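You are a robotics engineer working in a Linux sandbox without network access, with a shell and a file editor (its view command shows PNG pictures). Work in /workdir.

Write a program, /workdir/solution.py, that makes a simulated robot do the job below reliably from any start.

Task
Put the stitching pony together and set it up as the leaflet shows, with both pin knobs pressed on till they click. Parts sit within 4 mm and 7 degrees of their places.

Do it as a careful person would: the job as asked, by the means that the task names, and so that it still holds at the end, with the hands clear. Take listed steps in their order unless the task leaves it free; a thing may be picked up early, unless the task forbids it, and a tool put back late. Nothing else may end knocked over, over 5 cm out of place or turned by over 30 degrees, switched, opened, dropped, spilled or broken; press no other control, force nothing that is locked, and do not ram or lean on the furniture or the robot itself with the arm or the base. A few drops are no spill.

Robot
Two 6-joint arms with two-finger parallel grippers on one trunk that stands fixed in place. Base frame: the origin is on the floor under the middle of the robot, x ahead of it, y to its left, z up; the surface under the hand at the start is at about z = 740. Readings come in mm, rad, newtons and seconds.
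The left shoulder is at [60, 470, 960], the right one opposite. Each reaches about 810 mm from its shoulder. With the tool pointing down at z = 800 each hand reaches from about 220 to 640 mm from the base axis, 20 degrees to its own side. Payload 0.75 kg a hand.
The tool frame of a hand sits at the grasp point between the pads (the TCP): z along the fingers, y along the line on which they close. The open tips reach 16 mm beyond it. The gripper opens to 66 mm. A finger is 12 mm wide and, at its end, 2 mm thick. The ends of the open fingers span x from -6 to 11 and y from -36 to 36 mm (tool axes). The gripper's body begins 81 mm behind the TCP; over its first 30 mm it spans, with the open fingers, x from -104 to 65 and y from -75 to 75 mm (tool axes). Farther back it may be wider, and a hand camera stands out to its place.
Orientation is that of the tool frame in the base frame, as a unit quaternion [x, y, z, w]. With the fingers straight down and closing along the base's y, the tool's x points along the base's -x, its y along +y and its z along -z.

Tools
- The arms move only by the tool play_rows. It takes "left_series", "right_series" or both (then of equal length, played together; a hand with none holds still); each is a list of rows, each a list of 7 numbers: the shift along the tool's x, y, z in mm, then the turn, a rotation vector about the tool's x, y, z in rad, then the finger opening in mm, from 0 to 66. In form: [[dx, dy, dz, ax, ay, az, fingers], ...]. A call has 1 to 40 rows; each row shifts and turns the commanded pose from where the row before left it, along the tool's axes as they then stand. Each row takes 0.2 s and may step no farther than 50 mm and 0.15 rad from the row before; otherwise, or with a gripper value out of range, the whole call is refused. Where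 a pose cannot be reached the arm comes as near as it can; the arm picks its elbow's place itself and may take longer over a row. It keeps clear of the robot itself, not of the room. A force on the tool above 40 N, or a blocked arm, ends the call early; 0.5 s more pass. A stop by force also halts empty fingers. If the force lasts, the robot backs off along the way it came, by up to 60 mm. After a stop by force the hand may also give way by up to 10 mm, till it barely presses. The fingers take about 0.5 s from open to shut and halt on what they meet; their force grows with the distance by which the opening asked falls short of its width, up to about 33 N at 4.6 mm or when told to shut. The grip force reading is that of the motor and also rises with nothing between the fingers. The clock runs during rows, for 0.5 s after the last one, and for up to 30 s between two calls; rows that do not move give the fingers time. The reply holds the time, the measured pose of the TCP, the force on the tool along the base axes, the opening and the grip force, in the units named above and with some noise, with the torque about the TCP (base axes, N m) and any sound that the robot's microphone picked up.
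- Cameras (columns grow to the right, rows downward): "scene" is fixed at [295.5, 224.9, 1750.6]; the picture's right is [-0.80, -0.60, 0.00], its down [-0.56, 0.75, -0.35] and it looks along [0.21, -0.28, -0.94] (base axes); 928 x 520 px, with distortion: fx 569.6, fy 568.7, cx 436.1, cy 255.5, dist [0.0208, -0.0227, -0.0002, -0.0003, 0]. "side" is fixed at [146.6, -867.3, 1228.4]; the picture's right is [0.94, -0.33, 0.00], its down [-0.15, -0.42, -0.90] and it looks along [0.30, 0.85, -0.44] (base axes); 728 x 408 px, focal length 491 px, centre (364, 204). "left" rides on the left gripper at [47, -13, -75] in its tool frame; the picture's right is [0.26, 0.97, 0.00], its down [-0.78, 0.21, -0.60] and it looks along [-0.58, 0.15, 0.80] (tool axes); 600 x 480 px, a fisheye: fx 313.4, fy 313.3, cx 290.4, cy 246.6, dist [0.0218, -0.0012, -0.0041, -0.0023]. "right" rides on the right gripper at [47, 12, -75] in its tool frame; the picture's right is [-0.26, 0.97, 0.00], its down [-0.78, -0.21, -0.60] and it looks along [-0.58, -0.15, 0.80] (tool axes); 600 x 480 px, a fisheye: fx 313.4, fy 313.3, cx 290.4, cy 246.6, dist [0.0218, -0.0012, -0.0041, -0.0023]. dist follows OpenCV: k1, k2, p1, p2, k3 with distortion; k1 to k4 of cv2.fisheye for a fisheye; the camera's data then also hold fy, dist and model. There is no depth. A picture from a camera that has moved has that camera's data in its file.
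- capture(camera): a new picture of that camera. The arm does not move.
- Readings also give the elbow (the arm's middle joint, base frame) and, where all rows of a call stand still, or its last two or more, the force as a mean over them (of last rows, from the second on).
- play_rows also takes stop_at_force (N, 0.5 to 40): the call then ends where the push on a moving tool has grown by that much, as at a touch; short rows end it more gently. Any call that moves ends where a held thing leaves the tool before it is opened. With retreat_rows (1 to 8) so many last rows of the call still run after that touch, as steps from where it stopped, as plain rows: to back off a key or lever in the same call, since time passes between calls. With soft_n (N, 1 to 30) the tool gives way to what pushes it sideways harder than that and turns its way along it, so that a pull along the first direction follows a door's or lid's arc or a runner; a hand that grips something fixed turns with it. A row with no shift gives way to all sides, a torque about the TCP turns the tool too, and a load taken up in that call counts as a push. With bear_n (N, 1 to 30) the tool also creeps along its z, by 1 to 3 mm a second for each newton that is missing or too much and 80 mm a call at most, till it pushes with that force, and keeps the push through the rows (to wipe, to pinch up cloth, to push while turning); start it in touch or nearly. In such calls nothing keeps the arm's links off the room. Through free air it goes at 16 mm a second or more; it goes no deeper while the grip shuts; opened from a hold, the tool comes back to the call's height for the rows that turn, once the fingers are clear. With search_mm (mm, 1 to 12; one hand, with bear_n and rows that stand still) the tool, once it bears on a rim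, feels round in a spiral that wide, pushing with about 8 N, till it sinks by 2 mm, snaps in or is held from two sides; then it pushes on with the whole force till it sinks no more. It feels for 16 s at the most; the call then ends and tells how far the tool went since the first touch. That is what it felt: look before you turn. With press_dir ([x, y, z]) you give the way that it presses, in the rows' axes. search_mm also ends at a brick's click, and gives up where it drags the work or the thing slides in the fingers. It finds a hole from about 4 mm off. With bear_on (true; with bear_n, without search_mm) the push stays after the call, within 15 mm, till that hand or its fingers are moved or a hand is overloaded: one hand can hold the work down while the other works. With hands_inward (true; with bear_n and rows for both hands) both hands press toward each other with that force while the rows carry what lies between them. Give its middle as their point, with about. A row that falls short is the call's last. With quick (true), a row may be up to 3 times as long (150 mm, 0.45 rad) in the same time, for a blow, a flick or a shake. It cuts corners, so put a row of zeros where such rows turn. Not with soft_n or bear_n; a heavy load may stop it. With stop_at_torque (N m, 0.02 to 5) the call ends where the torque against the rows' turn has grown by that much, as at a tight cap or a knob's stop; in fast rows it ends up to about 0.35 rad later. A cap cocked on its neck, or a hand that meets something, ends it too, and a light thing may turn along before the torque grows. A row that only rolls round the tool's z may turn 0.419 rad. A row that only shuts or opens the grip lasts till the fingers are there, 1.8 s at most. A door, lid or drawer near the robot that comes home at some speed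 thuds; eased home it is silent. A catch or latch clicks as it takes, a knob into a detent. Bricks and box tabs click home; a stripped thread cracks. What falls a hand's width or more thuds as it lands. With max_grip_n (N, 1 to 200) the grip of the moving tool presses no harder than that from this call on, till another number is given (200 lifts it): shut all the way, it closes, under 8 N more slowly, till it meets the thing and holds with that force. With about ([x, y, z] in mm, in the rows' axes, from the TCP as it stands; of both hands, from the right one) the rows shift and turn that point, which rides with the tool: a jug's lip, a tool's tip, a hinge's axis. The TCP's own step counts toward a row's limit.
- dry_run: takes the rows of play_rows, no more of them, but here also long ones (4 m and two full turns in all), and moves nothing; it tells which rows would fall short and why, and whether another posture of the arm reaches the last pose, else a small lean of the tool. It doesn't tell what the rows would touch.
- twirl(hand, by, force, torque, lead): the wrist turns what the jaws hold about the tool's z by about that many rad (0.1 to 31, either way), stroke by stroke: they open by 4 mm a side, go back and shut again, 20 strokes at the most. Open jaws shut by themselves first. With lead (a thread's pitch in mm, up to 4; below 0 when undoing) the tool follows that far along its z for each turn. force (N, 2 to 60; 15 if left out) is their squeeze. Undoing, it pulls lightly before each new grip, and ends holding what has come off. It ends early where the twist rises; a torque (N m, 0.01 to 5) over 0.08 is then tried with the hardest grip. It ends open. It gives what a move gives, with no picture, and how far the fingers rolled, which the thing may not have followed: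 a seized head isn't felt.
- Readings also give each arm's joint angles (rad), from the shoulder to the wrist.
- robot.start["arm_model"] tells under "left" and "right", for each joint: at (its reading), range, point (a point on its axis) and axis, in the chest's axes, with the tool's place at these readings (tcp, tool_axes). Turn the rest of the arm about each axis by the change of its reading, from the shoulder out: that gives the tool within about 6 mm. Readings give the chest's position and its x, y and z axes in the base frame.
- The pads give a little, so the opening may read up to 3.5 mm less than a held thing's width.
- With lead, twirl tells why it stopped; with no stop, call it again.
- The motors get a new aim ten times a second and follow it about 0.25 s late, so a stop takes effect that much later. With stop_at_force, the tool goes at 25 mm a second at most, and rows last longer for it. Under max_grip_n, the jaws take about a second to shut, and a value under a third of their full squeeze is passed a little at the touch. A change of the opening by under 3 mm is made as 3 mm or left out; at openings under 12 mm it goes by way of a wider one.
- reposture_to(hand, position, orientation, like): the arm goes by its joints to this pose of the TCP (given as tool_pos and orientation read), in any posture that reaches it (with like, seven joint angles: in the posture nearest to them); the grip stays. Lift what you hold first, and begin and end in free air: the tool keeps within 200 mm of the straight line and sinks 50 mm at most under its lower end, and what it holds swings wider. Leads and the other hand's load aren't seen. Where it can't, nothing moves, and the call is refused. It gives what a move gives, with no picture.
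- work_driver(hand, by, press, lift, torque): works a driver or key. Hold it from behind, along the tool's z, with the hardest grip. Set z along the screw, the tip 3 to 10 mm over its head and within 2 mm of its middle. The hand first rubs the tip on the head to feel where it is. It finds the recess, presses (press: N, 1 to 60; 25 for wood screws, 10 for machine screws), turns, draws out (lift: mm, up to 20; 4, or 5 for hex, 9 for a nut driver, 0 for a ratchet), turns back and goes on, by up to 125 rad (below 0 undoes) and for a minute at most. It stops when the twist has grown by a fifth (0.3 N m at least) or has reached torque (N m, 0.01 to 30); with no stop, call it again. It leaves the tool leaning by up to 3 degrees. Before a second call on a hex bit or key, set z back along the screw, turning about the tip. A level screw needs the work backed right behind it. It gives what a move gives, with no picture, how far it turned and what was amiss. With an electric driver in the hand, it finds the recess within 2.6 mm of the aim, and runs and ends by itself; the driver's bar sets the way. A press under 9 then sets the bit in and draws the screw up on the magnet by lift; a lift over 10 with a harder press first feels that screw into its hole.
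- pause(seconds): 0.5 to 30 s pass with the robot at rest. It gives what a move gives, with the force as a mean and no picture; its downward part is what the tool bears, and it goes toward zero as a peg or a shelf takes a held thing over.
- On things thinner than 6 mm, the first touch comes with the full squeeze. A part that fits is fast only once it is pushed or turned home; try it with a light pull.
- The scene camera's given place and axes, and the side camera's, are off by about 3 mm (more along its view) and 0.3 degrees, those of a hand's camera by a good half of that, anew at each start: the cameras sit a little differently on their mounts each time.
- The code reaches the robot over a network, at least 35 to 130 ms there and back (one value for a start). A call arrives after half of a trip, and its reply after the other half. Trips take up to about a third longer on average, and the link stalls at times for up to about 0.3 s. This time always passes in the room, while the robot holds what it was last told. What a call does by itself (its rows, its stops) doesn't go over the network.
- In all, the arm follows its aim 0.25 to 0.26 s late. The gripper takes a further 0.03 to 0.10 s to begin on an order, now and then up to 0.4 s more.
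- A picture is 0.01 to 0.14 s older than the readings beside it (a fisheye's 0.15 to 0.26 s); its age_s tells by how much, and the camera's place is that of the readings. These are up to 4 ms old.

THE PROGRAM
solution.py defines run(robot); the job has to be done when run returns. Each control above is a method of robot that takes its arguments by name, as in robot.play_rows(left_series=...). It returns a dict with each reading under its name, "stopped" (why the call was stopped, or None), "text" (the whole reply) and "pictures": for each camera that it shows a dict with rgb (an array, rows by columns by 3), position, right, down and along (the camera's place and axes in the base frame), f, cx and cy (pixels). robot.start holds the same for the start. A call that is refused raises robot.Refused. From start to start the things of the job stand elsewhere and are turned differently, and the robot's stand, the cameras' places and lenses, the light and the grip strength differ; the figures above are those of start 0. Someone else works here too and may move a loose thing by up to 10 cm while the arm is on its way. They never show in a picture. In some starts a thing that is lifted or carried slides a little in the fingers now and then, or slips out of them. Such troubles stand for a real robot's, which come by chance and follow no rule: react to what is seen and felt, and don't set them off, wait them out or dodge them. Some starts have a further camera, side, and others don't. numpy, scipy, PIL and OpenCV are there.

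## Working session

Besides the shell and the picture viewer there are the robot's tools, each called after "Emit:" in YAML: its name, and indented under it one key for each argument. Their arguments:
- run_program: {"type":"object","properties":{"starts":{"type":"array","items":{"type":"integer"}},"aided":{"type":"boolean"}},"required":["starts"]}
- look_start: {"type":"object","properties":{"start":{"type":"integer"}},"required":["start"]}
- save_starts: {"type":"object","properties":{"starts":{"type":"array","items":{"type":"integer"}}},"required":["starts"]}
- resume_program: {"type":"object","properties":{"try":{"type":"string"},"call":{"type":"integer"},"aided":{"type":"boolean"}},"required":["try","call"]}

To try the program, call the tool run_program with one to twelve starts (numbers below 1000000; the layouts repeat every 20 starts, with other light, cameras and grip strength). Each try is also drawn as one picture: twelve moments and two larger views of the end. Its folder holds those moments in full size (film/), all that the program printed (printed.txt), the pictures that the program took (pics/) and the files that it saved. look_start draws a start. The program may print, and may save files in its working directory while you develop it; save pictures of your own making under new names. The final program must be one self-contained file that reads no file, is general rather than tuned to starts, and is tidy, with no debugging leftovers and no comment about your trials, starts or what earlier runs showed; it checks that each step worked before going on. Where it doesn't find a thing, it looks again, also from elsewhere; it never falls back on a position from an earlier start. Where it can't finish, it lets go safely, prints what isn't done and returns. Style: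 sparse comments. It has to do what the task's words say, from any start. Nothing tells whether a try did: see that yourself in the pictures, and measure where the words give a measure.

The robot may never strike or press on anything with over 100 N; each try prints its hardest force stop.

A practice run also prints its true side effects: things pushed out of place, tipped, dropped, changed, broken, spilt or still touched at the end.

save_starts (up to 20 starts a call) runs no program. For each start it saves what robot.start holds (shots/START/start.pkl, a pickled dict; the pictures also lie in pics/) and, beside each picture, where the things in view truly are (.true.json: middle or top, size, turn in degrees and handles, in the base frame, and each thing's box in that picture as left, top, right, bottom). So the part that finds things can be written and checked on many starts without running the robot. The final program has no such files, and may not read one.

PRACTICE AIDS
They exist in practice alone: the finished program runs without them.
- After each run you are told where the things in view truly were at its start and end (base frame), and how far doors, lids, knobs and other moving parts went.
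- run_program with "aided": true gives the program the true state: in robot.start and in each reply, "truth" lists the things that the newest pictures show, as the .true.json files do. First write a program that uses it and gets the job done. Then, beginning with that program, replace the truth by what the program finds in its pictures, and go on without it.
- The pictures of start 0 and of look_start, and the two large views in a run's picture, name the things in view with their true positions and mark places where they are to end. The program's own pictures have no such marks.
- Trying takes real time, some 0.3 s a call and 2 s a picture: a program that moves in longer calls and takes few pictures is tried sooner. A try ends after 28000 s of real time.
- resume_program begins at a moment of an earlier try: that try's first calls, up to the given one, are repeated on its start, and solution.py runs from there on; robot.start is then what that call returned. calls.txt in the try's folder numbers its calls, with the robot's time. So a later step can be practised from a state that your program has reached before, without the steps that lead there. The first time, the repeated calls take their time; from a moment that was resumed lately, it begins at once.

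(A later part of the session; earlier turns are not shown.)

```bash
cd /workdir; cat src/l_handle.py src/k_look.py
```

```text
# ---------------------------------------------------------------- handling the parts

def foremost(thing, way):
    """The middle of the end of a thing that points along way."""
    P = apply(thing.pose, thing.shape.skin)
    return P[P @ way > (P @ way).max() - 1.2].mean(0)


def has_moved(thing, T, shift=4., turn=6.):
    distance, turned = thing.kind.apart(T, thing.T)
    return distance > shift or turned > turn * DEG


class Worker(Watcher):
    def fetch(self, thing, hop):
        """Picks a thing up, unless a close look shows that it needs another plan."""
        arm, planned = self.arms[hop.hand], thing.T
        grasp = inv(thing.pose) @ hop.start.T @ hop.grasp

        def tool(back):
            return thing.pose @ grasp @ pose(-EZ * back)
        if not self.confirm(thing, arm, near=arm.posture(tool(BACK_OFF))) or has_moved(thing, planned, 3, 4):
            return
        arm.opening = hop.opening
        thing.shunned.append(grasp)
        self.reach(arm, tool(BACK_OFF))
        shot = self.shoot(arm.hand)
        if thing not in self.look(arm.hand, [self.scene.base, thing], shot) and self.scene.presence(shot, thing) < .4:
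            thing.lose()
        if not thing.found or has_moved(thing, planned, 6, 8):
            thing.shunned.pop()
            return
        arm.glide(tool(22))
        self.look(arm.hand, [thing])
        arm.settle(tool(20), within=1.5, axis=arm.tool[:3, 2], tries=4)
        arm.glide(tool(0))
        arm.settle(tool(0), within=1.2, tries=3)
        self.look(arm.hand, [thing])
        self.take_hold(arm, thing, hop)
        self.look(arm.hand, [thing])
        arm.glide(shifted(arm.tool, hop.start.way), 6, still=1)
        self.look(arm.hand, [thing])
        note('  lifted', arm.limb.width, between(grasp, inv(thing.T)) * np.repeat([1, 1 / DEG], 3))

    def take_hold(self, arm, thing, hop):
        """Shuts the fingers on a thing, which lines up between them."""
        arm.grip(0.)
        note('  gripped', arm.limb.width, hop.width)
        if abs(arm.limb.width + 1 - hop.width) > 4.5:
            raise Trouble('missed the %s' % thing.kind.name)
        arm.held, arm.hold, arm.goal, thing.searches, thing.doubted = thing, arm.limb.width, hop.end, 0, False
        middle, axis = apply(hop.grasp, PAD), hop.grasp[:3, 1]
        across = arm.tool[:3, 1] @ thing.pose[:3, :3]
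        spin_to = np.arctan2(across[1], across[0]) - np.arctan2(axis[1], axis[0]) if thing.kind.turned else 0
        thing.attach(arm.limb.tool, pose(R=rz(spin_to)))
        thing.loosen(spread_of(thing.T, (.8, 3, .8), (4, 2, 4), middle))
        R = turn_onto(thing.T[:3, :3] @ axis, EY) @ thing.T[:3, :3]
        X = pose(apply(thing.T, middle) * [1, 0, 1] - R @ middle, R)
        self.scene.correct(thing, arm.limb.tool, X, np.linalg.inv(spread_of(X, (1e3, .3, 1e3), (1, 1e3, 1), middle)))

    def deliver(self, arm):
        """Takes what a hand holds to its goal or, if it can't, to a free place."""
        thing, goal = arm.held, arm.goal
        if thing is self.scene.base:
            return self.leave(arm, arm.hold + 9)
        station = goal and goal.held_as(inv(thing.T), arm.hold, arm.hand) or self.refuge(arm)
        note('  deliver', thing.kind.name, 'seat' if station.seat else 'relay', station.T[:3, 3], station.T[2, :3])
        thing.attach(thing.parent, inv(station.twin(HANDS.index(arm.hand), 0)))
        arm.goal, grip = None, thing.T
        for extra in (30, 0):
            T = shifted(station.T, station.way + extra * unit(station.way)) @ inv(thing.T)
            if not extra:
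                self.reach(arm, T)
            elif slack(arm.posture(T)) < 0 or station.room.arm_gap(arm.limb, arm.posture(T)[None], arm.hold, 8)[0] < 5:
                continue
            else:
                self.go(arm, arm.posture(T))
            self.look(arm.hand, [self.scene.base, thing])
            if has_moved(thing, grip, 5, 6):
                arm.goal = goal
                return
        self.insert(arm, station) if station.seat else self.set_down(arm, station)
        if goal and not arm.held:
            del thing.shunned[-1:]

    def refuge(self, arm):
        thing, room = arm.held, Room(self.scene, [arm.held])
        Ts, charges = free_places(self.scene, thing.kind, room, np.array(thing.kind.rests))
        charges = charges + norm(Ts[:, :3, 3] - thing.middle) / 150 + 10 * (thing.kind.turned & (np.abs(Ts[:, 2, 2]) < .99))
        grasp = Grasps([inv(thing.T)], [arm.hold], [0.])
        for k in np.argsort(charges)[:1200]:
            station = Station(self.scene, thing.kind, Ts[k], room, grasps=grasp).held_as(grasp.T[0], arm.hold, arm.hand)
            if station and station.cost.min() < 4 + 3 * RNG.exponential():
                return station
        raise Trouble('no place to put the %s down' % thing.kind.name)

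    def feed(self, arm, tool, point, out, steps, firm):
        """Moves the tool in through the steps, until something holds it back by more than firm (mm)."""
        for s in steps:
            arm.glide(tool(s), 3)
            note('  feed', s, arm.miss(tool(s), point), arm.force)
            if arm.miss(tool(s), point) @ out > firm:
                break

    def let_go(self, arm, opening):
        thing = arm.held
        arm.follow(np.array([arm.q]))
        arm.held = None
        thing.attach(thing.seat and self.scene.base)
        arm.grip(opening)
        arm.glide(arm.tool @ pose(-EZ * BACK_OFF), still=1)

    def set_down(self, arm, station):
        thing = arm.held

        def tool(s):
            return shifted(station.T, EZ * s) @ inv(thing.T)
        arm.glide(tool(5))
        point = apply(inv(arm.tool), foremost(thing, -EZ))
        self.feed(arm, tool, point, EZ, [1, -2.5, -5, -8], 3)
        note('  down', between(station.T, thing.pose) * np.repeat([1, 1 / DEG], 3))
        self.leave(arm, station.opening[0])

    def leave(self, arm, opening):
        """Lets go of a thing on the table, and sees how it has come to rest."""
        thing = arm.held
        self.let_go(arm, opening)
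        rest = resting(thing.kind, thing.pose, 30, 30)
        thing.put(thing.pose if rest is None else rest, None, 2.5, 3)
        if thing not in self.look(arm.hand, [thing]):
            self.confirm(thing, arm)

    def insert(self, arm, station):
        """Feeds the held part into its seat under the eyes of both hands, and lets it go there."""
        thing, seat, other = arm.held, station.seat, self.other(arm)
        things, out = [seat.holder, seat.guide, thing], seat.outward

        def tool(s):
            return shifted(seat.place(s), offset) @ inv(thing.T)

        def look():
            for name in cameras:
                self.look(name, things)
            return seat.gauge(thing.pose)
        offset, grip, firm, self.clicked = np.zeros(3), thing.T, 5, False
        P = apply(thing.pose, thing.shape.skin)
        lead = P[P @ out < (P @ out).min() + 25]
        lead = lead[::1 + len(lead) // 16]
        sweep = [solid for T in (tool(seat.travel), tool(station.short), tool(station.short) @ pose(-EZ * BACK_OFF))
                 for solid in arm.limb.solids(q=arm.posture(T))]
        sight = unit(lead.mean(0) - arm.limb.camera.pose[:3, 3])
        cameras = [arm.hand] + [other.hand] * self.peer(other, np.vstack([lead, lead - 14 * out]), things, sweep, across=sight)
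        left, aside, _ = look()
        try:
            for attempt in range(7):
                point = apply(inv(arm.tool), foremost(thing, -out))
                if not self.clicked and (left > seat.travel - 3.5 or aside > 5):
                    arm.glide(tool(seat.travel + 6), 4)
                    if has_moved(thing, grip, 8, 9):
                        arm.goal = station
                        return
                    offset = np.cross(out, np.cross(out, RNG.normal(size=3)))
                    offset = unit(offset) * min(max(attempt - 1, 0), 2)
                    look()
                    note('  doubt', np.sqrt(np.diag(thing.doubt(things[1]))) * np.repeat([1, 1 / DEG], 3))
                    arm.settle(tool(seat.travel + 2.5), point, .7, out)
                    steps = np.r_[seat.travel - np.array([1, 4.5, 8]), np.arange(seat.travel - 15, station.short, -8)]
                elif left > station.short + 1.5 and firm < 12 and seat.clicked:
                    steps, firm = np.arange(left - 4, station.short - 8, -5), firm + 4
                else:
                    break
                self.feed(arm, tool, point, out, np.r_[steps, station.short - 2.5][np.r_[steps > station.short - 9, True]], firm)
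                left, aside, tilt = look()
                note('  gauge', left, aside, tilt / DEG)
            else:
                raise Trouble('the %s does not go in' % thing.kind.name)
            if not seat.clicked:
                self.press_on(arm, seat, tool(0), point, out)
                left, aside, _ = look()
        except Trouble:
            if arm.holds():
                arm.glide(tool(seat.travel + 10), 4)
            raise
        if seat.holder is self.scene.base:
            seat.thing, thing.seat = thing, seat
        self.let_go(arm, station.opening[0])
        thing.forget(spread_of(thing.T, 1.2 + .6 * abs(left * seat.out[2]) * np.abs(seat.out), 2, thing.shape.middle))
        seen = [thing in self.look(name, things) for name in cameras]
        note('  SEATED', thing.kind.name, seen, np.array(seat.gauge(thing.pose)) * [1, 1, 1 / DEG], between(seat.T, thing.T) * np.repeat([1, 1 / DEG], 3))
        if not any(seen):
            self.confirm(thing)

    def press_on(self, arm, seat, T, point, out):
        """Presses ever harder until the catch clicks."""
        for force in range(6, 36, 4):
            if not self.clicked:
                arm.press(T, point, -out * force)
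                note('  press', force, arm.miss(T, point), arm.force)
        seat.clicked = self.clicked
        arm.press(arm.tool, point, -out)

    def touch(self, arm, thing, T, way, opening):
        """Brings the fingertips to just short of a thing; gives the pose in which they meet it, and their point."""
        touch, point = inv(thing.pose) @ T, tip_corner(way @ T[:3, :3])
        self.park(self.other(arm))
        arm.opening, self.clicked = opening, False
        self.reach(arm, shifted(T, -16 * way))
        self.look(arm.hand, [self.scene.base, thing])
        T = thing.pose @ touch
        arm.settle(shifted(T, -5 * way), point, 1., way)
        return T, point

    def shove(self, seat):
        """Pushes a part home with the fingertips."""
        thing, out = seat.thing, seat.outward
        left, room = max(seat.gauge(thing.pose)[0], 0), Room(self.scene, [thing])
        moves = [pose(out * 16), pose(), pose(-out * left)]
        T, cost, arm = min(((*touches(thing, room, arm.limb, foremost(thing, out)[None], -out, seat.straddle, moves), arm)
                            for arm in self.arms.values()), key=lambda option: option[1])
        if np.isinf(cost):
            raise Trouble('no way to push the %s home' % thing.kind.name)
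        note('  SHOVE', arm.hand, left, cost, T[:3, 2])
        T, point = self.touch(arm, thing, T, -out, seat.straddle)

        def tool(s):
            return shifted(T, out * (s - left))
        self.feed(arm, tool, point, out, np.r_[np.arange(left, 0, -7), -2, -5, -9], 5 + 7 * out[2])
        if not seat.clicked:
            self.press_on(arm, seat, tool(0), point, out)
        went = np.clip(-arm.miss(T, point) @ out, 0, left)
        thing.T = shifted(thing.T, -seat.out * went)
        thing.loosen(spread_of(thing.T, 1 + 2 * np.abs(seat.out), 1.5, thing.shape.middle))
        arm.glide(tool(left - went + 20), still=1)
        self.look(arm.hand, [self.scene.base, thing])

    def slide(self, arm, thing, T, opening, step):
        """Bears on a thing with both fingertips and draws it over the table."""
        T, point = self.touch(arm, thing, T, -EZ, opening)
        self.feed(arm, lambda s: shifted(T, EZ * s), point, EZ, [-3, -7], 4)
        start, centre, count = thing.pose, thing.middle, int(norm(step * [1, 1, 100]) / 12) + 1
        for move in planar(np.outer(np.arange(1, count + 1) / count, step), centre):
            arm.glide(shifted(move @ T, -7 * EZ), 4)
            note('  slide', arm.miss(move @ T, point), arm.force)
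        arm.glide(shifted(arm.tool, EZ * 30), still=1)
        thing.put(move @ start, None, 6, 6)
        thing.searches, thing.shunned, thing.slides = 0, [], thing.slides + 1
        if thing not in self.look(arm.hand, [self.scene.base, thing]):
            self.confirm(thing, arm)
        note('  SLID', thing.found, between(move @ start, thing.pose) * np.repeat([1, 1 / DEG], 3))

    def recover(self):
        """Takes stock after a trouble, and draws the empty hands back."""
        for arm in self.arms.values():
            if arm.held and not arm.holds():
                arm.held.lose()
                arm.held = arm.goal = None
            if not arm.held and np.abs(arm.q - PARK[arm.hand]).max() > .1:
                if arm.limb.width > arm.opening + 4:
                    arm.grip(min(arm.limb.width + 10, OPEN))
                Ts = [arm.tool] + [shifted(arm.tool, 45 * unit(EZ * up - arm.tool[:3, 2])) for up in (0, 1, 9)]
                Q = arm.posture(np.array(Ts))
                k = np.argmax(self.room(arm).arm_gap(arm.limb, Q, arm.limb.width, 30) - 100 * (slack(Q) < -.04) - [5, 0, 3, 6])
                if k:
                    arm.glide(Ts[k], still=1)
# ---------------------------------------------------------------- getting about and looking

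TOUR = [((390, 130, 1070), (480, 0), -40), ((320, 120, 1050), (340, 40), 0), ((400, 340, 1060), (430, 300), -90),
        ((520, 230, 1070), (630, 110), 20), ((520, 430, 1040), (500, 170), -120), ((280, 340, 1020), (500, 150), -20)]


class Watcher(Rig):
    def room(self, arm, extra=()):
        return Room(self.scene, [arm.held], self.other(arm).limb.solids() + list(extra))

    def go(self, arm, q):
        """Takes an arm to a posture by a clear way; False if there is none."""
        load = arm.held and (arm.held.shape, arm.held.T)
        opening = arm.limb.width if arm.held else max(arm.opening, arm.limb.width)
        for margin in (24, 12, 5) if slack(q) > -.04 else ():
            corners = route(self.room(arm), arm.limb, arm.q, q, opening, load, margin)
            if corners:
                arm.travel(corners, (.7 if arm.held else 1) * (.6 if margin < 20 else 1))
                return True
        return False

    def reach(self, arm, T):
        if not self.go(arm, arm.posture(T)):
            raise Trouble('no clear way for the %s arm' % arm.hand)

    def park(self, *arms):
        for arm in arms or list(self.arms.values()) * 2:
            if np.abs(arm.q - PARK[arm.hand]).max() > .1:
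                self.go(arm, PARK[arm.hand])

    def tour(self, raised=0.):
        """Pictures of the whole table, from the fixed cameras and from both hands."""
        self.park()
        shots = [self.shoot(name) for name in self.fixed_cameras]
        for hand, arm in self.arms.items():
            side, arm.opening = np.array([1, 1 if hand == 'left' else -1, 1]), OPEN
            for eye, target, heading in TOUR:
                Ts = arm.limb.gazes(np.r_[target, TABLE] * side, eye * side + EZ * raised, np.arange(36) * np.pi / 18)[0]
                Q = arm.limb.posture(Ts)
                q = Q[np.argmax(-Ts[:, :3, 0] @ (rz(heading * DEG)[:, 0] * side) - 10 * (slack(Q) < 0))]
                if self.room(arm).arm_gap(arm.limb, q[None], OPEN, 25)[0] > 20 and self.go(arm, q):
                    shots.append(self.shoot(hand))
            self.park(arm)
        return shots

    def survey(self):
        for arm in sorted(self.arms.values(), key=lambda arm: -arm.tool[2, 3]):
            arm.synchronise()
            arm.travel([arm.posture(shifted(arm.tool, EZ * max(0, 1010 - arm.tool[2, 3]))), PARK[arm.hand]])
        for raised in (0, 30, 60):
            shots = self.tour(raised)
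            if self.scene.calibrate(shots):
                self.scene.chart(shots)
                return True
        return False

    def look(self, name, things, shot=None):
        """Takes a picture and follows the things in it; gives those that were seen."""
        shot, seen = shot or self.shoot(name), []
        for thing in dict.fromkeys(things):
            note(before := thing.pose)
            fit = self.scene.track(shot, thing, thing.mishaps())
            note('    look', name, thing.kind.name, fit and (fit.good, fit.level, fit.share, int(fit.points), fit.surprise), between(before, thing.pose) * np.repeat([1, 1 / DEG], 3))
            seen += [thing] if fit and fit.good else []
        note(shot)
        return seen

    def peer(self, arm, watched, things=(), keep_off=(), **wishes):
        """Brings an empty hand to where its camera sees the watched points; False if it can't."""
        arm.opening = OPEN
        blockers = self.scene.bodies(things) + self.other(arm).limb.solids()
        places = vantages(self.room(arm, keep_off), arm.limb, watched, blockers, **wishes)
        return any(self.go(arm, q) for q in itertools.islice(places, 4))

    def nearest(self, spot):
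        return sorted(self.arms.values(), key=lambda arm: norm(arm.limb.origin - spot))

    def examine(self, thing, arm=None, near=None, views=1):
        """Has a hand look at a thing from nearby, from other sides if need be; None if that shows nothing sure."""
        arm, sight, seen, marks = arm or self.nearest(thing.middle)[0], None, 0, []
        self.park(self.other(arm))
        for _ in range(views + 1):
            if seen < views and self.peer(arm, apply(thing.pose, thing.shape.face[:16]), [thing], across=sight, near=near):
                shot = self.shoot(arm.hand)
                seen += thing in self.look(arm.hand, [self.scene.base, thing.parent or thing, thing], shot)
                marks.append(self.scene.presence(shot, thing))
                sight = unit(thing.middle - shot.pose[:3, 3])
        return True if seen else False if np.isfinite(marks).any() and np.nanmax(marks) < .4 else None

    def confirm(self, thing, arm=None, **wishes):
        """Examines a thing, and gives it up for lost if it isn't seen; one in its seat only if it is clearly gone."""
        there = self.examine(thing, arm, **wishes)
        if there is False or not (there or thing.seat or thing.searches):
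            thing.lose()
        return thing.found

    def glance(self):
        """Checks in the fixed pictures that things are still where they were."""
        shots = [self.shoot(name) for name in self.fixed_cameras]
        for thing in [self.scene.base, self.scene.rack, self.scene.tray] + self.scene.parts:
            marks = [self.scene.presence(shot, thing) for shot in shots if thing.found]
            if np.isfinite(marks).any() and np.nanmax(marks) < .3 and not thing.doubted:
                note('MISSING', thing.kind.name, marks)
                thing.doubted = True
                self.confirm(thing)

    def find_again(self, thing):
        """Searches for a thing round where it last was, and then all over the table."""
        scene, last = self.scene, thing.middle
        self.park()
        shots = [self.shoot(name) for name in self.fixed_cameras]
        hint = scene.seek(thing, shots, last, 140, True, .3) or scene.seek(thing, shots, anyhow=True, enough=.45)
        spot, thing.found, sight = thing.middle if hint else np.r_[last[:2], TABLE + 20], False, None
        note('HINT', thing.kind.name, hint, thing.merit, spot)
        for arm in self.nearest(spot)[:1] * 2 + self.nearest(spot)[1:]:
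            self.park(self.other(arm))
            unknown = [(UNKNOWN, pose(np.r_[spot[:2], TABLE]))]
            if self.peer(arm, spot + grid((-25, 25), (-25, 25), 0), keep_off=unknown, across=sight, far=1.3):
                shots.append(self.shoot(arm.hand))
                self.look(arm.hand, [scene.base] * scene.base.found, shots[-1])
                sight = unit(spot - shots[-1].pose[:3, 3])
        thing.found = hint
        if not scene.seek(thing, shots, spot, 140, True, .58):
            note('TOUR', thing.kind.name, thing.merit)
            shots += self.tour(20)
            any(scene.seek(thing, shots, anyhow=anyhow, enough=enough) for anyhow, enough in ((False, .6), (True, .55), (True, .4)))
        note('FOUND', thing.kind.name, thing.found, thing.merit, thing.middle, thing.pose[2, :3])
        thing.searches += 1
```

```bash
cd /workdir; cat src/i_plan.py src/j_route.py
```

```text
# ---------------------------------------------------------------- planning

HOP = 4.
BACK_OFF = 40.


def inverses(Ts):
    R = Ts[..., :3, :3].swapaxes(-1, -2)
    return poses(-(R @ Ts[..., :3, 3:])[..., 0], R)


def gaps(a, Ts, b, T, limit):
    """The distance, up to a limit, of shape a at each of many poses from shape b at T."""
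    X = inv(T) @ Ts
    pairs, near, out = ((a, b, X), (b, a, inverses(X))), True, np.full(len(X), float(limit))
    for one, other, Y in pairs:
        apart = np.abs(Y[:, :3, :3] @ one.middle + Y[:, :3, 3] - other.middle)
        near = near & (apart < (np.abs(Y[:, :3, :3]) @ (one.hi - one.lo) + other.hi - other.lo) / 2 + limit).all(1)
    near = np.flatnonzero(near)
    for one, other, Y in pairs if len(near) else ():
        P = one.skin @ Y[near, :3, :3].transpose(0, 2, 1) + Y[near, None, :3, 3]
        i, j = np.nonzero(((P > other.lo - limit) & (P < other.hi + limit)).all(-1))
        np.minimum.at(out, near[i], other.distance(P[i, j]))
    return out


def heights(shape, Ts):
    return (Ts[..., 2, :3] @ shape.hull.T).min(-1) + Ts[..., 2, 3] - TABLE


def finger_poses(tools, opening):
    return [(FINGERS[side], tools @ poses(np.multiply.outer(opening, EY * side / 2), np.zeros(np.shape(opening) + (1, 1)) + np.eye(3)))
            for side in (1, -1)]


class Room:
    """What an arm and its load have to keep clear of."""

    def __init__(self, scene, without=(), extra=(), filled=()):
        self.extra = list(extra)
        self.bodies = scene.bodies(without) + self.extra + [(seat.kind.shape, seat.place()) for seat in filled]
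        self.clutter = np.vstack([scene.clutter + EZ * z for z in (3, 14)])

    def gap(self, shape, Ts, limit, more=()):
        out = np.minimum(heights(shape, Ts), limit)
        for body, T in self.bodies + list(more):
            out = np.minimum(out, gaps(shape, Ts, body, T, limit))
        for k in np.flatnonzero(heights(shape, Ts) < 18 + limit) if len(self.clutter) else ():
            near = self.clutter[norm(self.clutter - apply(Ts[k], shape.middle)) < shape.radius + limit]
            if len(near):
                out[k] = min(out[k], shape.distance(apply(inv(Ts[k]), near)).min())
        return out

    def arm_gap(self, limb, q, opening, limit):
        """Clearance at each posture; the fingers may come closer to things than the rest."""
        upper, fore, tools = (limb.shoulder.T @ T for T in links(q + limb.joints.zeros))
        fixed = [(PLATFORM, pose())]
        return np.min([self.gap(shape, Ts, limit, fixed) for shape, Ts in finger_poses(tools, opening)] + [
            self.gap(PALM, tools, limit + 3, fixed) - 3, self.gap(FORE_LINK, fore, limit + 10, fixed) - 10] + [
            gaps(UPPER_LINK, upper, shape, T, limit + 10) - 10 for shape, T in self.extra] + [trunk_gap(limb.origin, q)], 0)


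class Grasps:
    """Ways to pinch a thing: tool poses in its frame, with their widths and drawbacks."""

    def __init__(self, T, width, cost):
        self.T, self.width, self.cost = np.array(T), np.array(width), np.array(cost)


@functools.cache
def all_grasps(kind):
    rows = []
    for axis, width, middles in kind.pinches:
        for y, a, depth in itertools.product((axis, -axis), np.arange(48) * np.pi / 24, (3, 12)):
            z = rot(axis * a) @ np.roll(axis, 1)
            R = np.c_[np.cross(y, z), y, z]
            rows += [(pose(middle - R @ [3, 0, depth], R), width) for middle in middles]
    G, width, shape = np.array([row[0] for row in rows]), np.array([row[1] for row in rows]), kind.shape
    pad = grid((-1, 3, 7), (-1, 1), (-4, 2, 7, 11, 15))[None].repeat(len(G), 0)
    pad[:, :, 1] *= width[:, None] / 2 - 2.2
    pad = pad @ G[:, :3, :3].transpose(0, 2, 1) + G[:, None, :3, 3]
    cover = (shape.distance(pad.reshape(-1, 3)) < 0).reshape(len(G), -1).mean(1)
    keep = (cover > .3) & (gaps(PALM, G, shape, pose(), 8) > 6)
    for back in (0, 15, 30):
        for finger_shape, Ts in finger_poses(G @ pose(-EZ * back), width + 3):
            keep[keep] = gaps(finger_shape, Ts[keep], shape, pose(), 1) > 0
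    lever = norm(G[:, :3, :3] @ [3, 0, 7] + G[:, :3, 3] - shape.centre)
    return Grasps(G[keep], width[keep], (2.5 * (1 - cover) ** 2 + (lever / 70) ** 2)[keep])


def strain(q, least=.02):
    """The cost of postures near the limits, the stretched elbow and the straight wrist."""
    room = slack(q)
    cost = (np.maximum(.8 - q[..., 2], 0) * 3) ** 2 + (np.maximum(.55 - q[..., 4], 0) * 4) ** 2 + np.maximum(.2 - room, 0) * 4
    return np.where(room > least, cost, np.inf)


class Station:
    """A pose of a thing, with the cost there of each hand, symmetry and grasp."""

    def __init__(self, scene, kind, T, room, way=EZ * 30, spare=7., charge=0., seat=None, short=0., grasps=None):
        self.scene, self.kind, self.T, self.room, self.way, self.spare = scene, kind, T, room, way, spare
        self.charge, self.seat, self.short, self.grasps = charge, seat, short, grasps or all_grasps(kind)
        self.margin, self.least = (-1.5, -.01) if grasps else (1.5, .02)
        self.opening = np.minimum(self.grasps.width + 2 * spare, OPEN)
        tools = (T @ kind.alike)[:, None] @ self.grasps.T
        self.cost = np.full((2,) + tools.shape[:2], np.inf, np.float32)
        self.checked = np.zeros(self.cost.shape, bool)
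        low = np.min([heights(shape, Ts) for shape, Ts in finger_poses(tools, self.opening)], 0)
        able = (low > self.margin) & (heights(PALM, tools) > self.margin + 3) & (tools[..., 2, 2] < .32 - self.least)
        for h, limb in enumerate(scene.limbs.values()):
            near = able & (norm(tools[..., :3, 3] - HAND_LENGTH * tools[..., :3, 2] - limb.origin) < 615)
            cost = np.max([strain(limb.posture(Ts), self.least) for Ts in self.stops(tools[near])[:3]], 0)
            self.cost[h][near] = cost + .25 * (1 + tools[near][:, 2, 2])

    def stops(self, tools):
        return [tools, tools @ pose(-EZ * BACK_OFF), pose(self.way) @ tools, pose(self.way / 2) @ tools]

    def twin(self, h, g):
        """The symmetry of the thing that suits a hand and grasp best."""
        return self.kind.alike[self.cost[h, :, g].argmin()]

    def held_as(self, grasp, width, hand):
        """This station for one grasp that a hand already has; None if it can't be served so."""
        own = Station(self.scene, self.kind, self.T, self.room, self.way, self.spare, self.charge, self.seat, self.short,
                      Grasps([grasp], [width], [0.]))
        own.cost[1 - HANDS.index(hand)] = np.inf
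        return own if own.best() else None

    def best(self):
        """The cheapest hand and grasp that is free of collisions, or None."""
        while np.isfinite(self.cost).any():
            h, _, g = np.unravel_index((self.cost + self.grasps.cost).argmin(), self.cost.shape)
            if not self.check(h, g, self.grasps.cost):
                return h, g
        return None

    def price(self):
        best = self.best()
        return self.cost[best[0], :, best[1]].min() + self.grasps.cost[best[1]] if best else np.inf

    def check(self, h, g, rest):
        """Tests for collisions the most promising untested entries, if this one is among them."""
        if self.checked[h, self.cost[h, :, g].argmin(), g]:
            return False
        total = np.where(self.checked[h], np.inf, self.cost[h] + rest)
        total[self.cost[h, :, g].argmin(), g] = -1
        best = np.argsort(total, axis=None)[:30]
        s, g = np.unravel_index(best[np.isfinite(total.ravel()[best])], total.shape)
        limb, gap = self.scene.limbs[HANDS[h]], np.full(len(s), 8.)
        for k, Ts in enumerate(self.stops(self.T @ self.kind.alike[s] @ self.grasps.T[g])):
            i = np.flatnonzero(gap > self.margin)
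            opening = (self.opening if k < 2 else self.grasps.width)[g[i]]
            if len(i):
                gap[i] = np.minimum(gap[i], self.room.arm_gap(limb, limb.posture(Ts[i]), opening, 8))
        self.cost[h, s, g] += np.where(gap > self.margin, (8 - gap) ** 2 / 14, np.inf)
        self.checked[h, s, g] = True
        return True


class Hop:
    """One hand takes a thing from one station to another."""

    def __init__(self, start, end, h, g, cost):
        self.start, self.end, self.hand, self.cost = start, end, HANDS[h], cost
        self.grasp, self.width, self.opening = start.twin(h, g) @ start.grasps.T[g], start.grasps.width[g], start.opening[g]


def chain(start, goals, relays=(), most=3, ceiling=np.inf, direct=True):
    """The cheapest series of hops from the start to one of the goals, set down at relays in between."""
    stations = [start, *goals, *relays]
    C = np.array([s.cost.min(1).ravel() for s in stations])
    own = np.tile(start.grasps.cost, 2).astype(np.float32) + HOP
    charge = np.float32([s.charge for s in stations])
    final = np.where([s in goals for s in stations], charge, np.inf).astype(np.float32)
    for _ in range(400):
        U, V = [final], []
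        for level in range(most):
            if level == most - 1 and not direct:
                U[-1][np.isfinite(final)] = np.inf
            V.append((C + U[-1][:, None]).min(0) + own)
            U.append(np.minimum(final, np.r_[np.inf, ((C + V[-1]).min(1) + charge)[1:]].astype(np.float32)))
        cost = (C[0] + V[-1]).min() + start.charge
        if not cost < ceiling:
            return None
        hops, s, sure = [], 0, True
        for level in reversed(range(most)):
            k = (C[s] + V[level]).argmin()
            t = (C[:, k] + U[level]).argmin()
            h, g = divmod(k, len(own) // 2)
            for i, rest in ((s, V[level]), (t, C[s] + own)):
                if stations[i].check(h, g, rest.reshape(2, -1)[h]):
                    C[i], sure = stations[i].cost.min(1).ravel(), False
            hops.append(Hop(stations[s], stations[t], h, g, cost))
            s = t
            if stations[t] in goals:
                break
        if sure:
            return hops
    return None


def free_places(scene, kind, room, rests):
    """Poses on free parts of the table in which a thing can be set down, each with a charge for its risks."""
    cell = 4.
    free = np.uint8(scene.inset(grid(np.arange(0, 1000, cell), np.arange(-800, 800, cell), 0)) > 20).reshape(250, 400)
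    for shape, T in room.bodies:
        cv2.fillConvexPoly(free, cv2.convexHull(np.int32(apply(T, shape.hull)[:, 1::-1] / cell + (200, 0))), 0)
    free[tuple(np.int32(scene.unsafe[:, :2] / cell + (0, 200)).T)] = 0
    space = cv2.distanceTransform(cv2.erode(free, np.ones((2, 2), np.uint8)), cv2.DIST_L2, 5) * cell
    wobble = np.array([min((.3 / tipping(kind.shape, T)) ** 2, 20) for T in rests])
    k = RNG.choice(len(rests), 5000, p=1 / (1 + wobble) / (1 / (1 + wobble)).sum())
    Ts = poses(RNG.uniform((250, -520, TABLE), (640, 520, TABLE), (len(k), 3)), spin(2, RNG.uniform(0, 7, len(k)))) @ rests[k]
    P = np.int32((kind.shape.skin[::3] @ Ts[:, :3, :3].transpose(0, 2, 1) + Ts[:, None, :3, 3])[..., :2] / cell) + (0, 200)
    clear = space[P[..., 0], P[..., 1]].min(1)
    fit = np.flatnonzero(clear > RNG.uniform(10, 35, len(k)))
    fit = fit[np.argsort(np.abs(Ts[fit, 1, 3]) / 500 + RNG.uniform(0, 1, len(fit)))]
    return Ts[fit], wobble[k[fit]] + 12 / clear[fit] + 20 / scene.inset(Ts[fit, :3, 3])


def relay_stations(scene, kind, room):
    Ts, charges = free_places(scene, kind, room, np.array([T for T in kind.rests if not kind.turned or abs(T[2, 2]) > .99]))
    count = int(np.clip(4e5 / len(kind.alike) / len(all_grasps(kind).T), 40, 260))
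    slots = [seat for seat in rack_seats(scene.rack) if seat.kind is kind and scene.rack.found]
    beside = [(shape, T) for shape, T in room.bodies if shape is not RACK.shape]
    slots = [seat for seat in slots if all(gaps(kind.shape, seat.place()[None], *body, 12)[0] > 10 for body in beside)]
    return [Station(scene, kind, T, room, charge=charge) for T, charge in zip(Ts[:count], charges)] + [
        seat_station(scene, seat, room, charge=3 + abs(seat.T[0, 3]) / 50) for seat in slots]


def seat_station(scene, seat, room, short=0., charge=0.):
    return Station(scene, seat.kind, seat.place(short), room, seat.outward * (seat.travel + 10 - short), 3., charge, seat, short)


def tipping(shape, T):
    """The tilt at which a thing at rest falls over."""
    foot, centre = apply(T, shape.hull), apply(T, shape.centre)
    foot = cv2.convexHull(np.float32(foot[foot[:, 2] < foot[:, 2].min() + .05, :2]))
    return max(np.arctan2(cv2.pointPolygonTest(foot, (float(centre[0]), float(centre[1])), True), centre[2]), .01)
# ---------------------------------------------------------------- ways, viewpoints and touches

def route(room, limb, a, b, opening, load=None, margin=24.):
    """The corners of a clear way from posture a to posture b, with a load (shape, pose in the tool) or none."""
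    def clearance(Q):
        gap = room.arm_gap(limb, Q, opening, margin)
        return gap if load is None else np.minimum(gap, room.gap(load[0], limb.tool_at(Q) @ load[1], margin, [(PLATFORM, pose())]))

    def marks(Q):
        return (limb.tool_at(Q)[:, :3] @ np.array([[0, 0, 1e2, -1e2], [1e2, -1e2, 0, 0], [0, 0, 0, 0], [1, 1, 1, 1]])).reshape(len(Q), -1) / 2

    def clear(u, v):
        Q = np.linspace(u, v, int(norm(np.diff(marks(np.linspace(u, v, 9)), axis=0)).sum() / 14) + 3)[1:-1]
        need = np.minimum((spare + .2 * norm(marks(Q)[:, None] - marks(ends))).min(1), margin)
        return all((clearance(Q[k::3]) >= need[k::3] - 1e-6).all() for k in range(min(3, len(Q))))

    ends = np.array([a, b])
    spare = clearance(ends) - 2
    if clear(a, b):
        return [b]
    raised = []
    for T in limb.tool_at(ends):
        inward = unit((limb.origin - T[:3, 3]) * [1, 1, 0])
        raised += [limb.posture(shifted(T, EZ * up + inward * pull - T[:3, 2] * back)) for up, pull, back in (
            (0, 0, 45), (50, 0, 0), (30, 0, 80), (120, 0, 0), (110, 80, 0), (200, 60, 0), (230, 160, 0))]
    raised = np.array(raised + [PARK[limb.hand]])
    pairs = raised[RNG.integers(len(raised), size=(2, 40))]
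    mixed = pairs[0] + (pairs[1] - pairs[0]) * RNG.uniform(size=(40, 6)) + RNG.normal(size=(40, 6)) * .1
    nodes = np.vstack([raised, mixed])
    nodes = nodes[slack(nodes) > 0]
    nodes = np.vstack([ends, nodes[clearance(nodes) >= np.minimum(spare.min() + 8, margin) - 1e-6]])
    length, tested = norm((nodes[:, None] - nodes) * [3, 3, 2, 1, 1, .7]) + .25, set()
    for _ in range(120):
        before = dijkstra(length, indices=0, return_predecessors=True)[1]
        if before[1] < 0:
            break
        path = [1]
        while path[0]:
            path.insert(0, before[path[0]])
        for i, j in zip(path, path[1:]):
            if (i, j) not in tested and not clear(nodes[i], nodes[j]):
                length[i, j] = length[j, i] = 0
                break
            tested.add((i, j))
        else:
            return list(nodes[path[1:]])
    return None


def vantages(room, limb, watched, blockers, across=None, near=None, far=1.):
    """Postures, best first, from which a hand's camera sees the watched points, if it can at right angles to across."""
    target = watched.mean(0)
    spots = grid(np.array([170, 230, 310]) * far, np.arange(24) * np.pi / 12, np.array([12, 25, 40, 60]) * DEG)
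    ways = (spin(2, spots[:, 1]) @ spin(1, -spots[:, 2]))[:, :, 0]
    eyes = target + ways * spots[:, :1]
    Q = limb.posture(limb.gazes(target, eyes, np.arange(12) * np.pi / 6))
    cost = .5 * strain(Q) + .15 * norm(Q - (limb.joints.q if near is None else near)) + (spots[:, :1] / 250) ** 2
    cost += 0 if across is None else 4 * (ways @ across)[:, None] ** 2
    for k in np.flatnonzero(np.isfinite(cost).any(1)):
        cost[k] += 6 * (cast(blockers, eyes[k], unit(watched - eyes[k]))[0] < norm(watched - eyes[k])).mean()
    order = np.argsort(cost, axis=None)[:np.isfinite(cost).sum()]
    for first in range(0, len(order), 40):
        some = Q.reshape(-1, 6)[order[first:first + 40]]
        yield from some[room.arm_gap(limb, some, OPEN, 30) > 28]


def touches(thing, room, limb, spots, way, opening, moves, count=2500):
    """The best tool pose, and its cost, in which the fingertips press on a spot of a thing and can make the moves."""
    R = Rotation.from_quat(RNG.normal(size=(count * 8, 4))).as_matrix()
    R = R[(R[:, :, 2] @ way > .15) & (R[:, 2, 2] < .1)][:count]
    if opening:
        y = unit(np.cross(way, np.cross(R[:, :, 1], way)))
        x = unit(np.cross(y, R[:, :, 2]))
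        R = np.stack([x, y, np.cross(x, y)], -1)
    spots = spots[RNG.integers(len(spots), size=len(R))]
    Ts = poses(spots - (R @ tip_corner(way @ R)[:, :, None])[..., 0], R)
    for aside in (np.eye(3) - np.outer(way, way)) * 2.8:
        for a, b in itertools.product((1, -1), repeat=2):
            P = spots + a * aside + b * Ts[:, :3, 1] * opening / 2 + 3 * way
            on = thing.shape.distance(apply(inv(thing.pose), P)) < 0
            Ts, spots = Ts[on], spots[on]
    Q = np.array([limb.posture(move @ Ts) for move in moves])
    cost = strain(Q, -.005).max(0) + 1.5 * (1 - Ts[:, :3, 2] @ way) ** 2 + 2 * norm(Q[0] - Q[-1])
    order = np.argsort(cost)[:np.isfinite(cost).sum()][:150]
    if not len(order):
        return None, np.inf
    raised = pose(-5 * way) @ Ts[order]
    gap = np.min([room.arm_gap(limb, q[order], opening, 8) for q in Q] + [
        gaps(shape, Us, thing.shape, thing.pose, 8) * 3 - 4 for shape, Us in finger_poses(raised, opening) + [(PALM, raised)]], 0)
    cost = np.where(gap > 1, cost[order] + (8 - gap) ** 2 / 14, np.inf)
    return Ts[order[cost.argmin()]], cost.min()


def tip_corner(way):
    """The point of the fingertips that leads in a direction given in the tool's axes."""
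    return TIP + EX * 5.15 * np.clip(10 * way[..., :1], -1, 1)


def shifts(thing, room, lengths, turns):
    """Steps over the table, as (x, y, turn), along which a thing keeps clear of the others."""
    steps = grid(lengths, np.arange(12) * np.pi / 6, np.array(turns) * DEG)
    steps = np.unique(np.c_[steps[:, :1] * spin(2, steps[:, 1])[:, :2, 0], steps[:, 2]].round(6) + 0., axis=0)
    raised = shifted(thing.pose, EZ * 6)
    need = min(room.gap(thing.shape, raised[None], 5)[0], 5) - 1
    for t in (.2, .4, .6, .8, 1):
        steps = steps[room.gap(thing.shape, planar(steps * t, thing.middle) @ raised, 5) > need + (4 - need) * (t > .9)]
    return steps


def planar(steps, centre):
    """Shifts (x, y) with turns about the upright through a centre."""
    R = spin(2, steps[..., 2])
    return poses(centre + steps * [1, 1, 0] - R @ centre, R)
```

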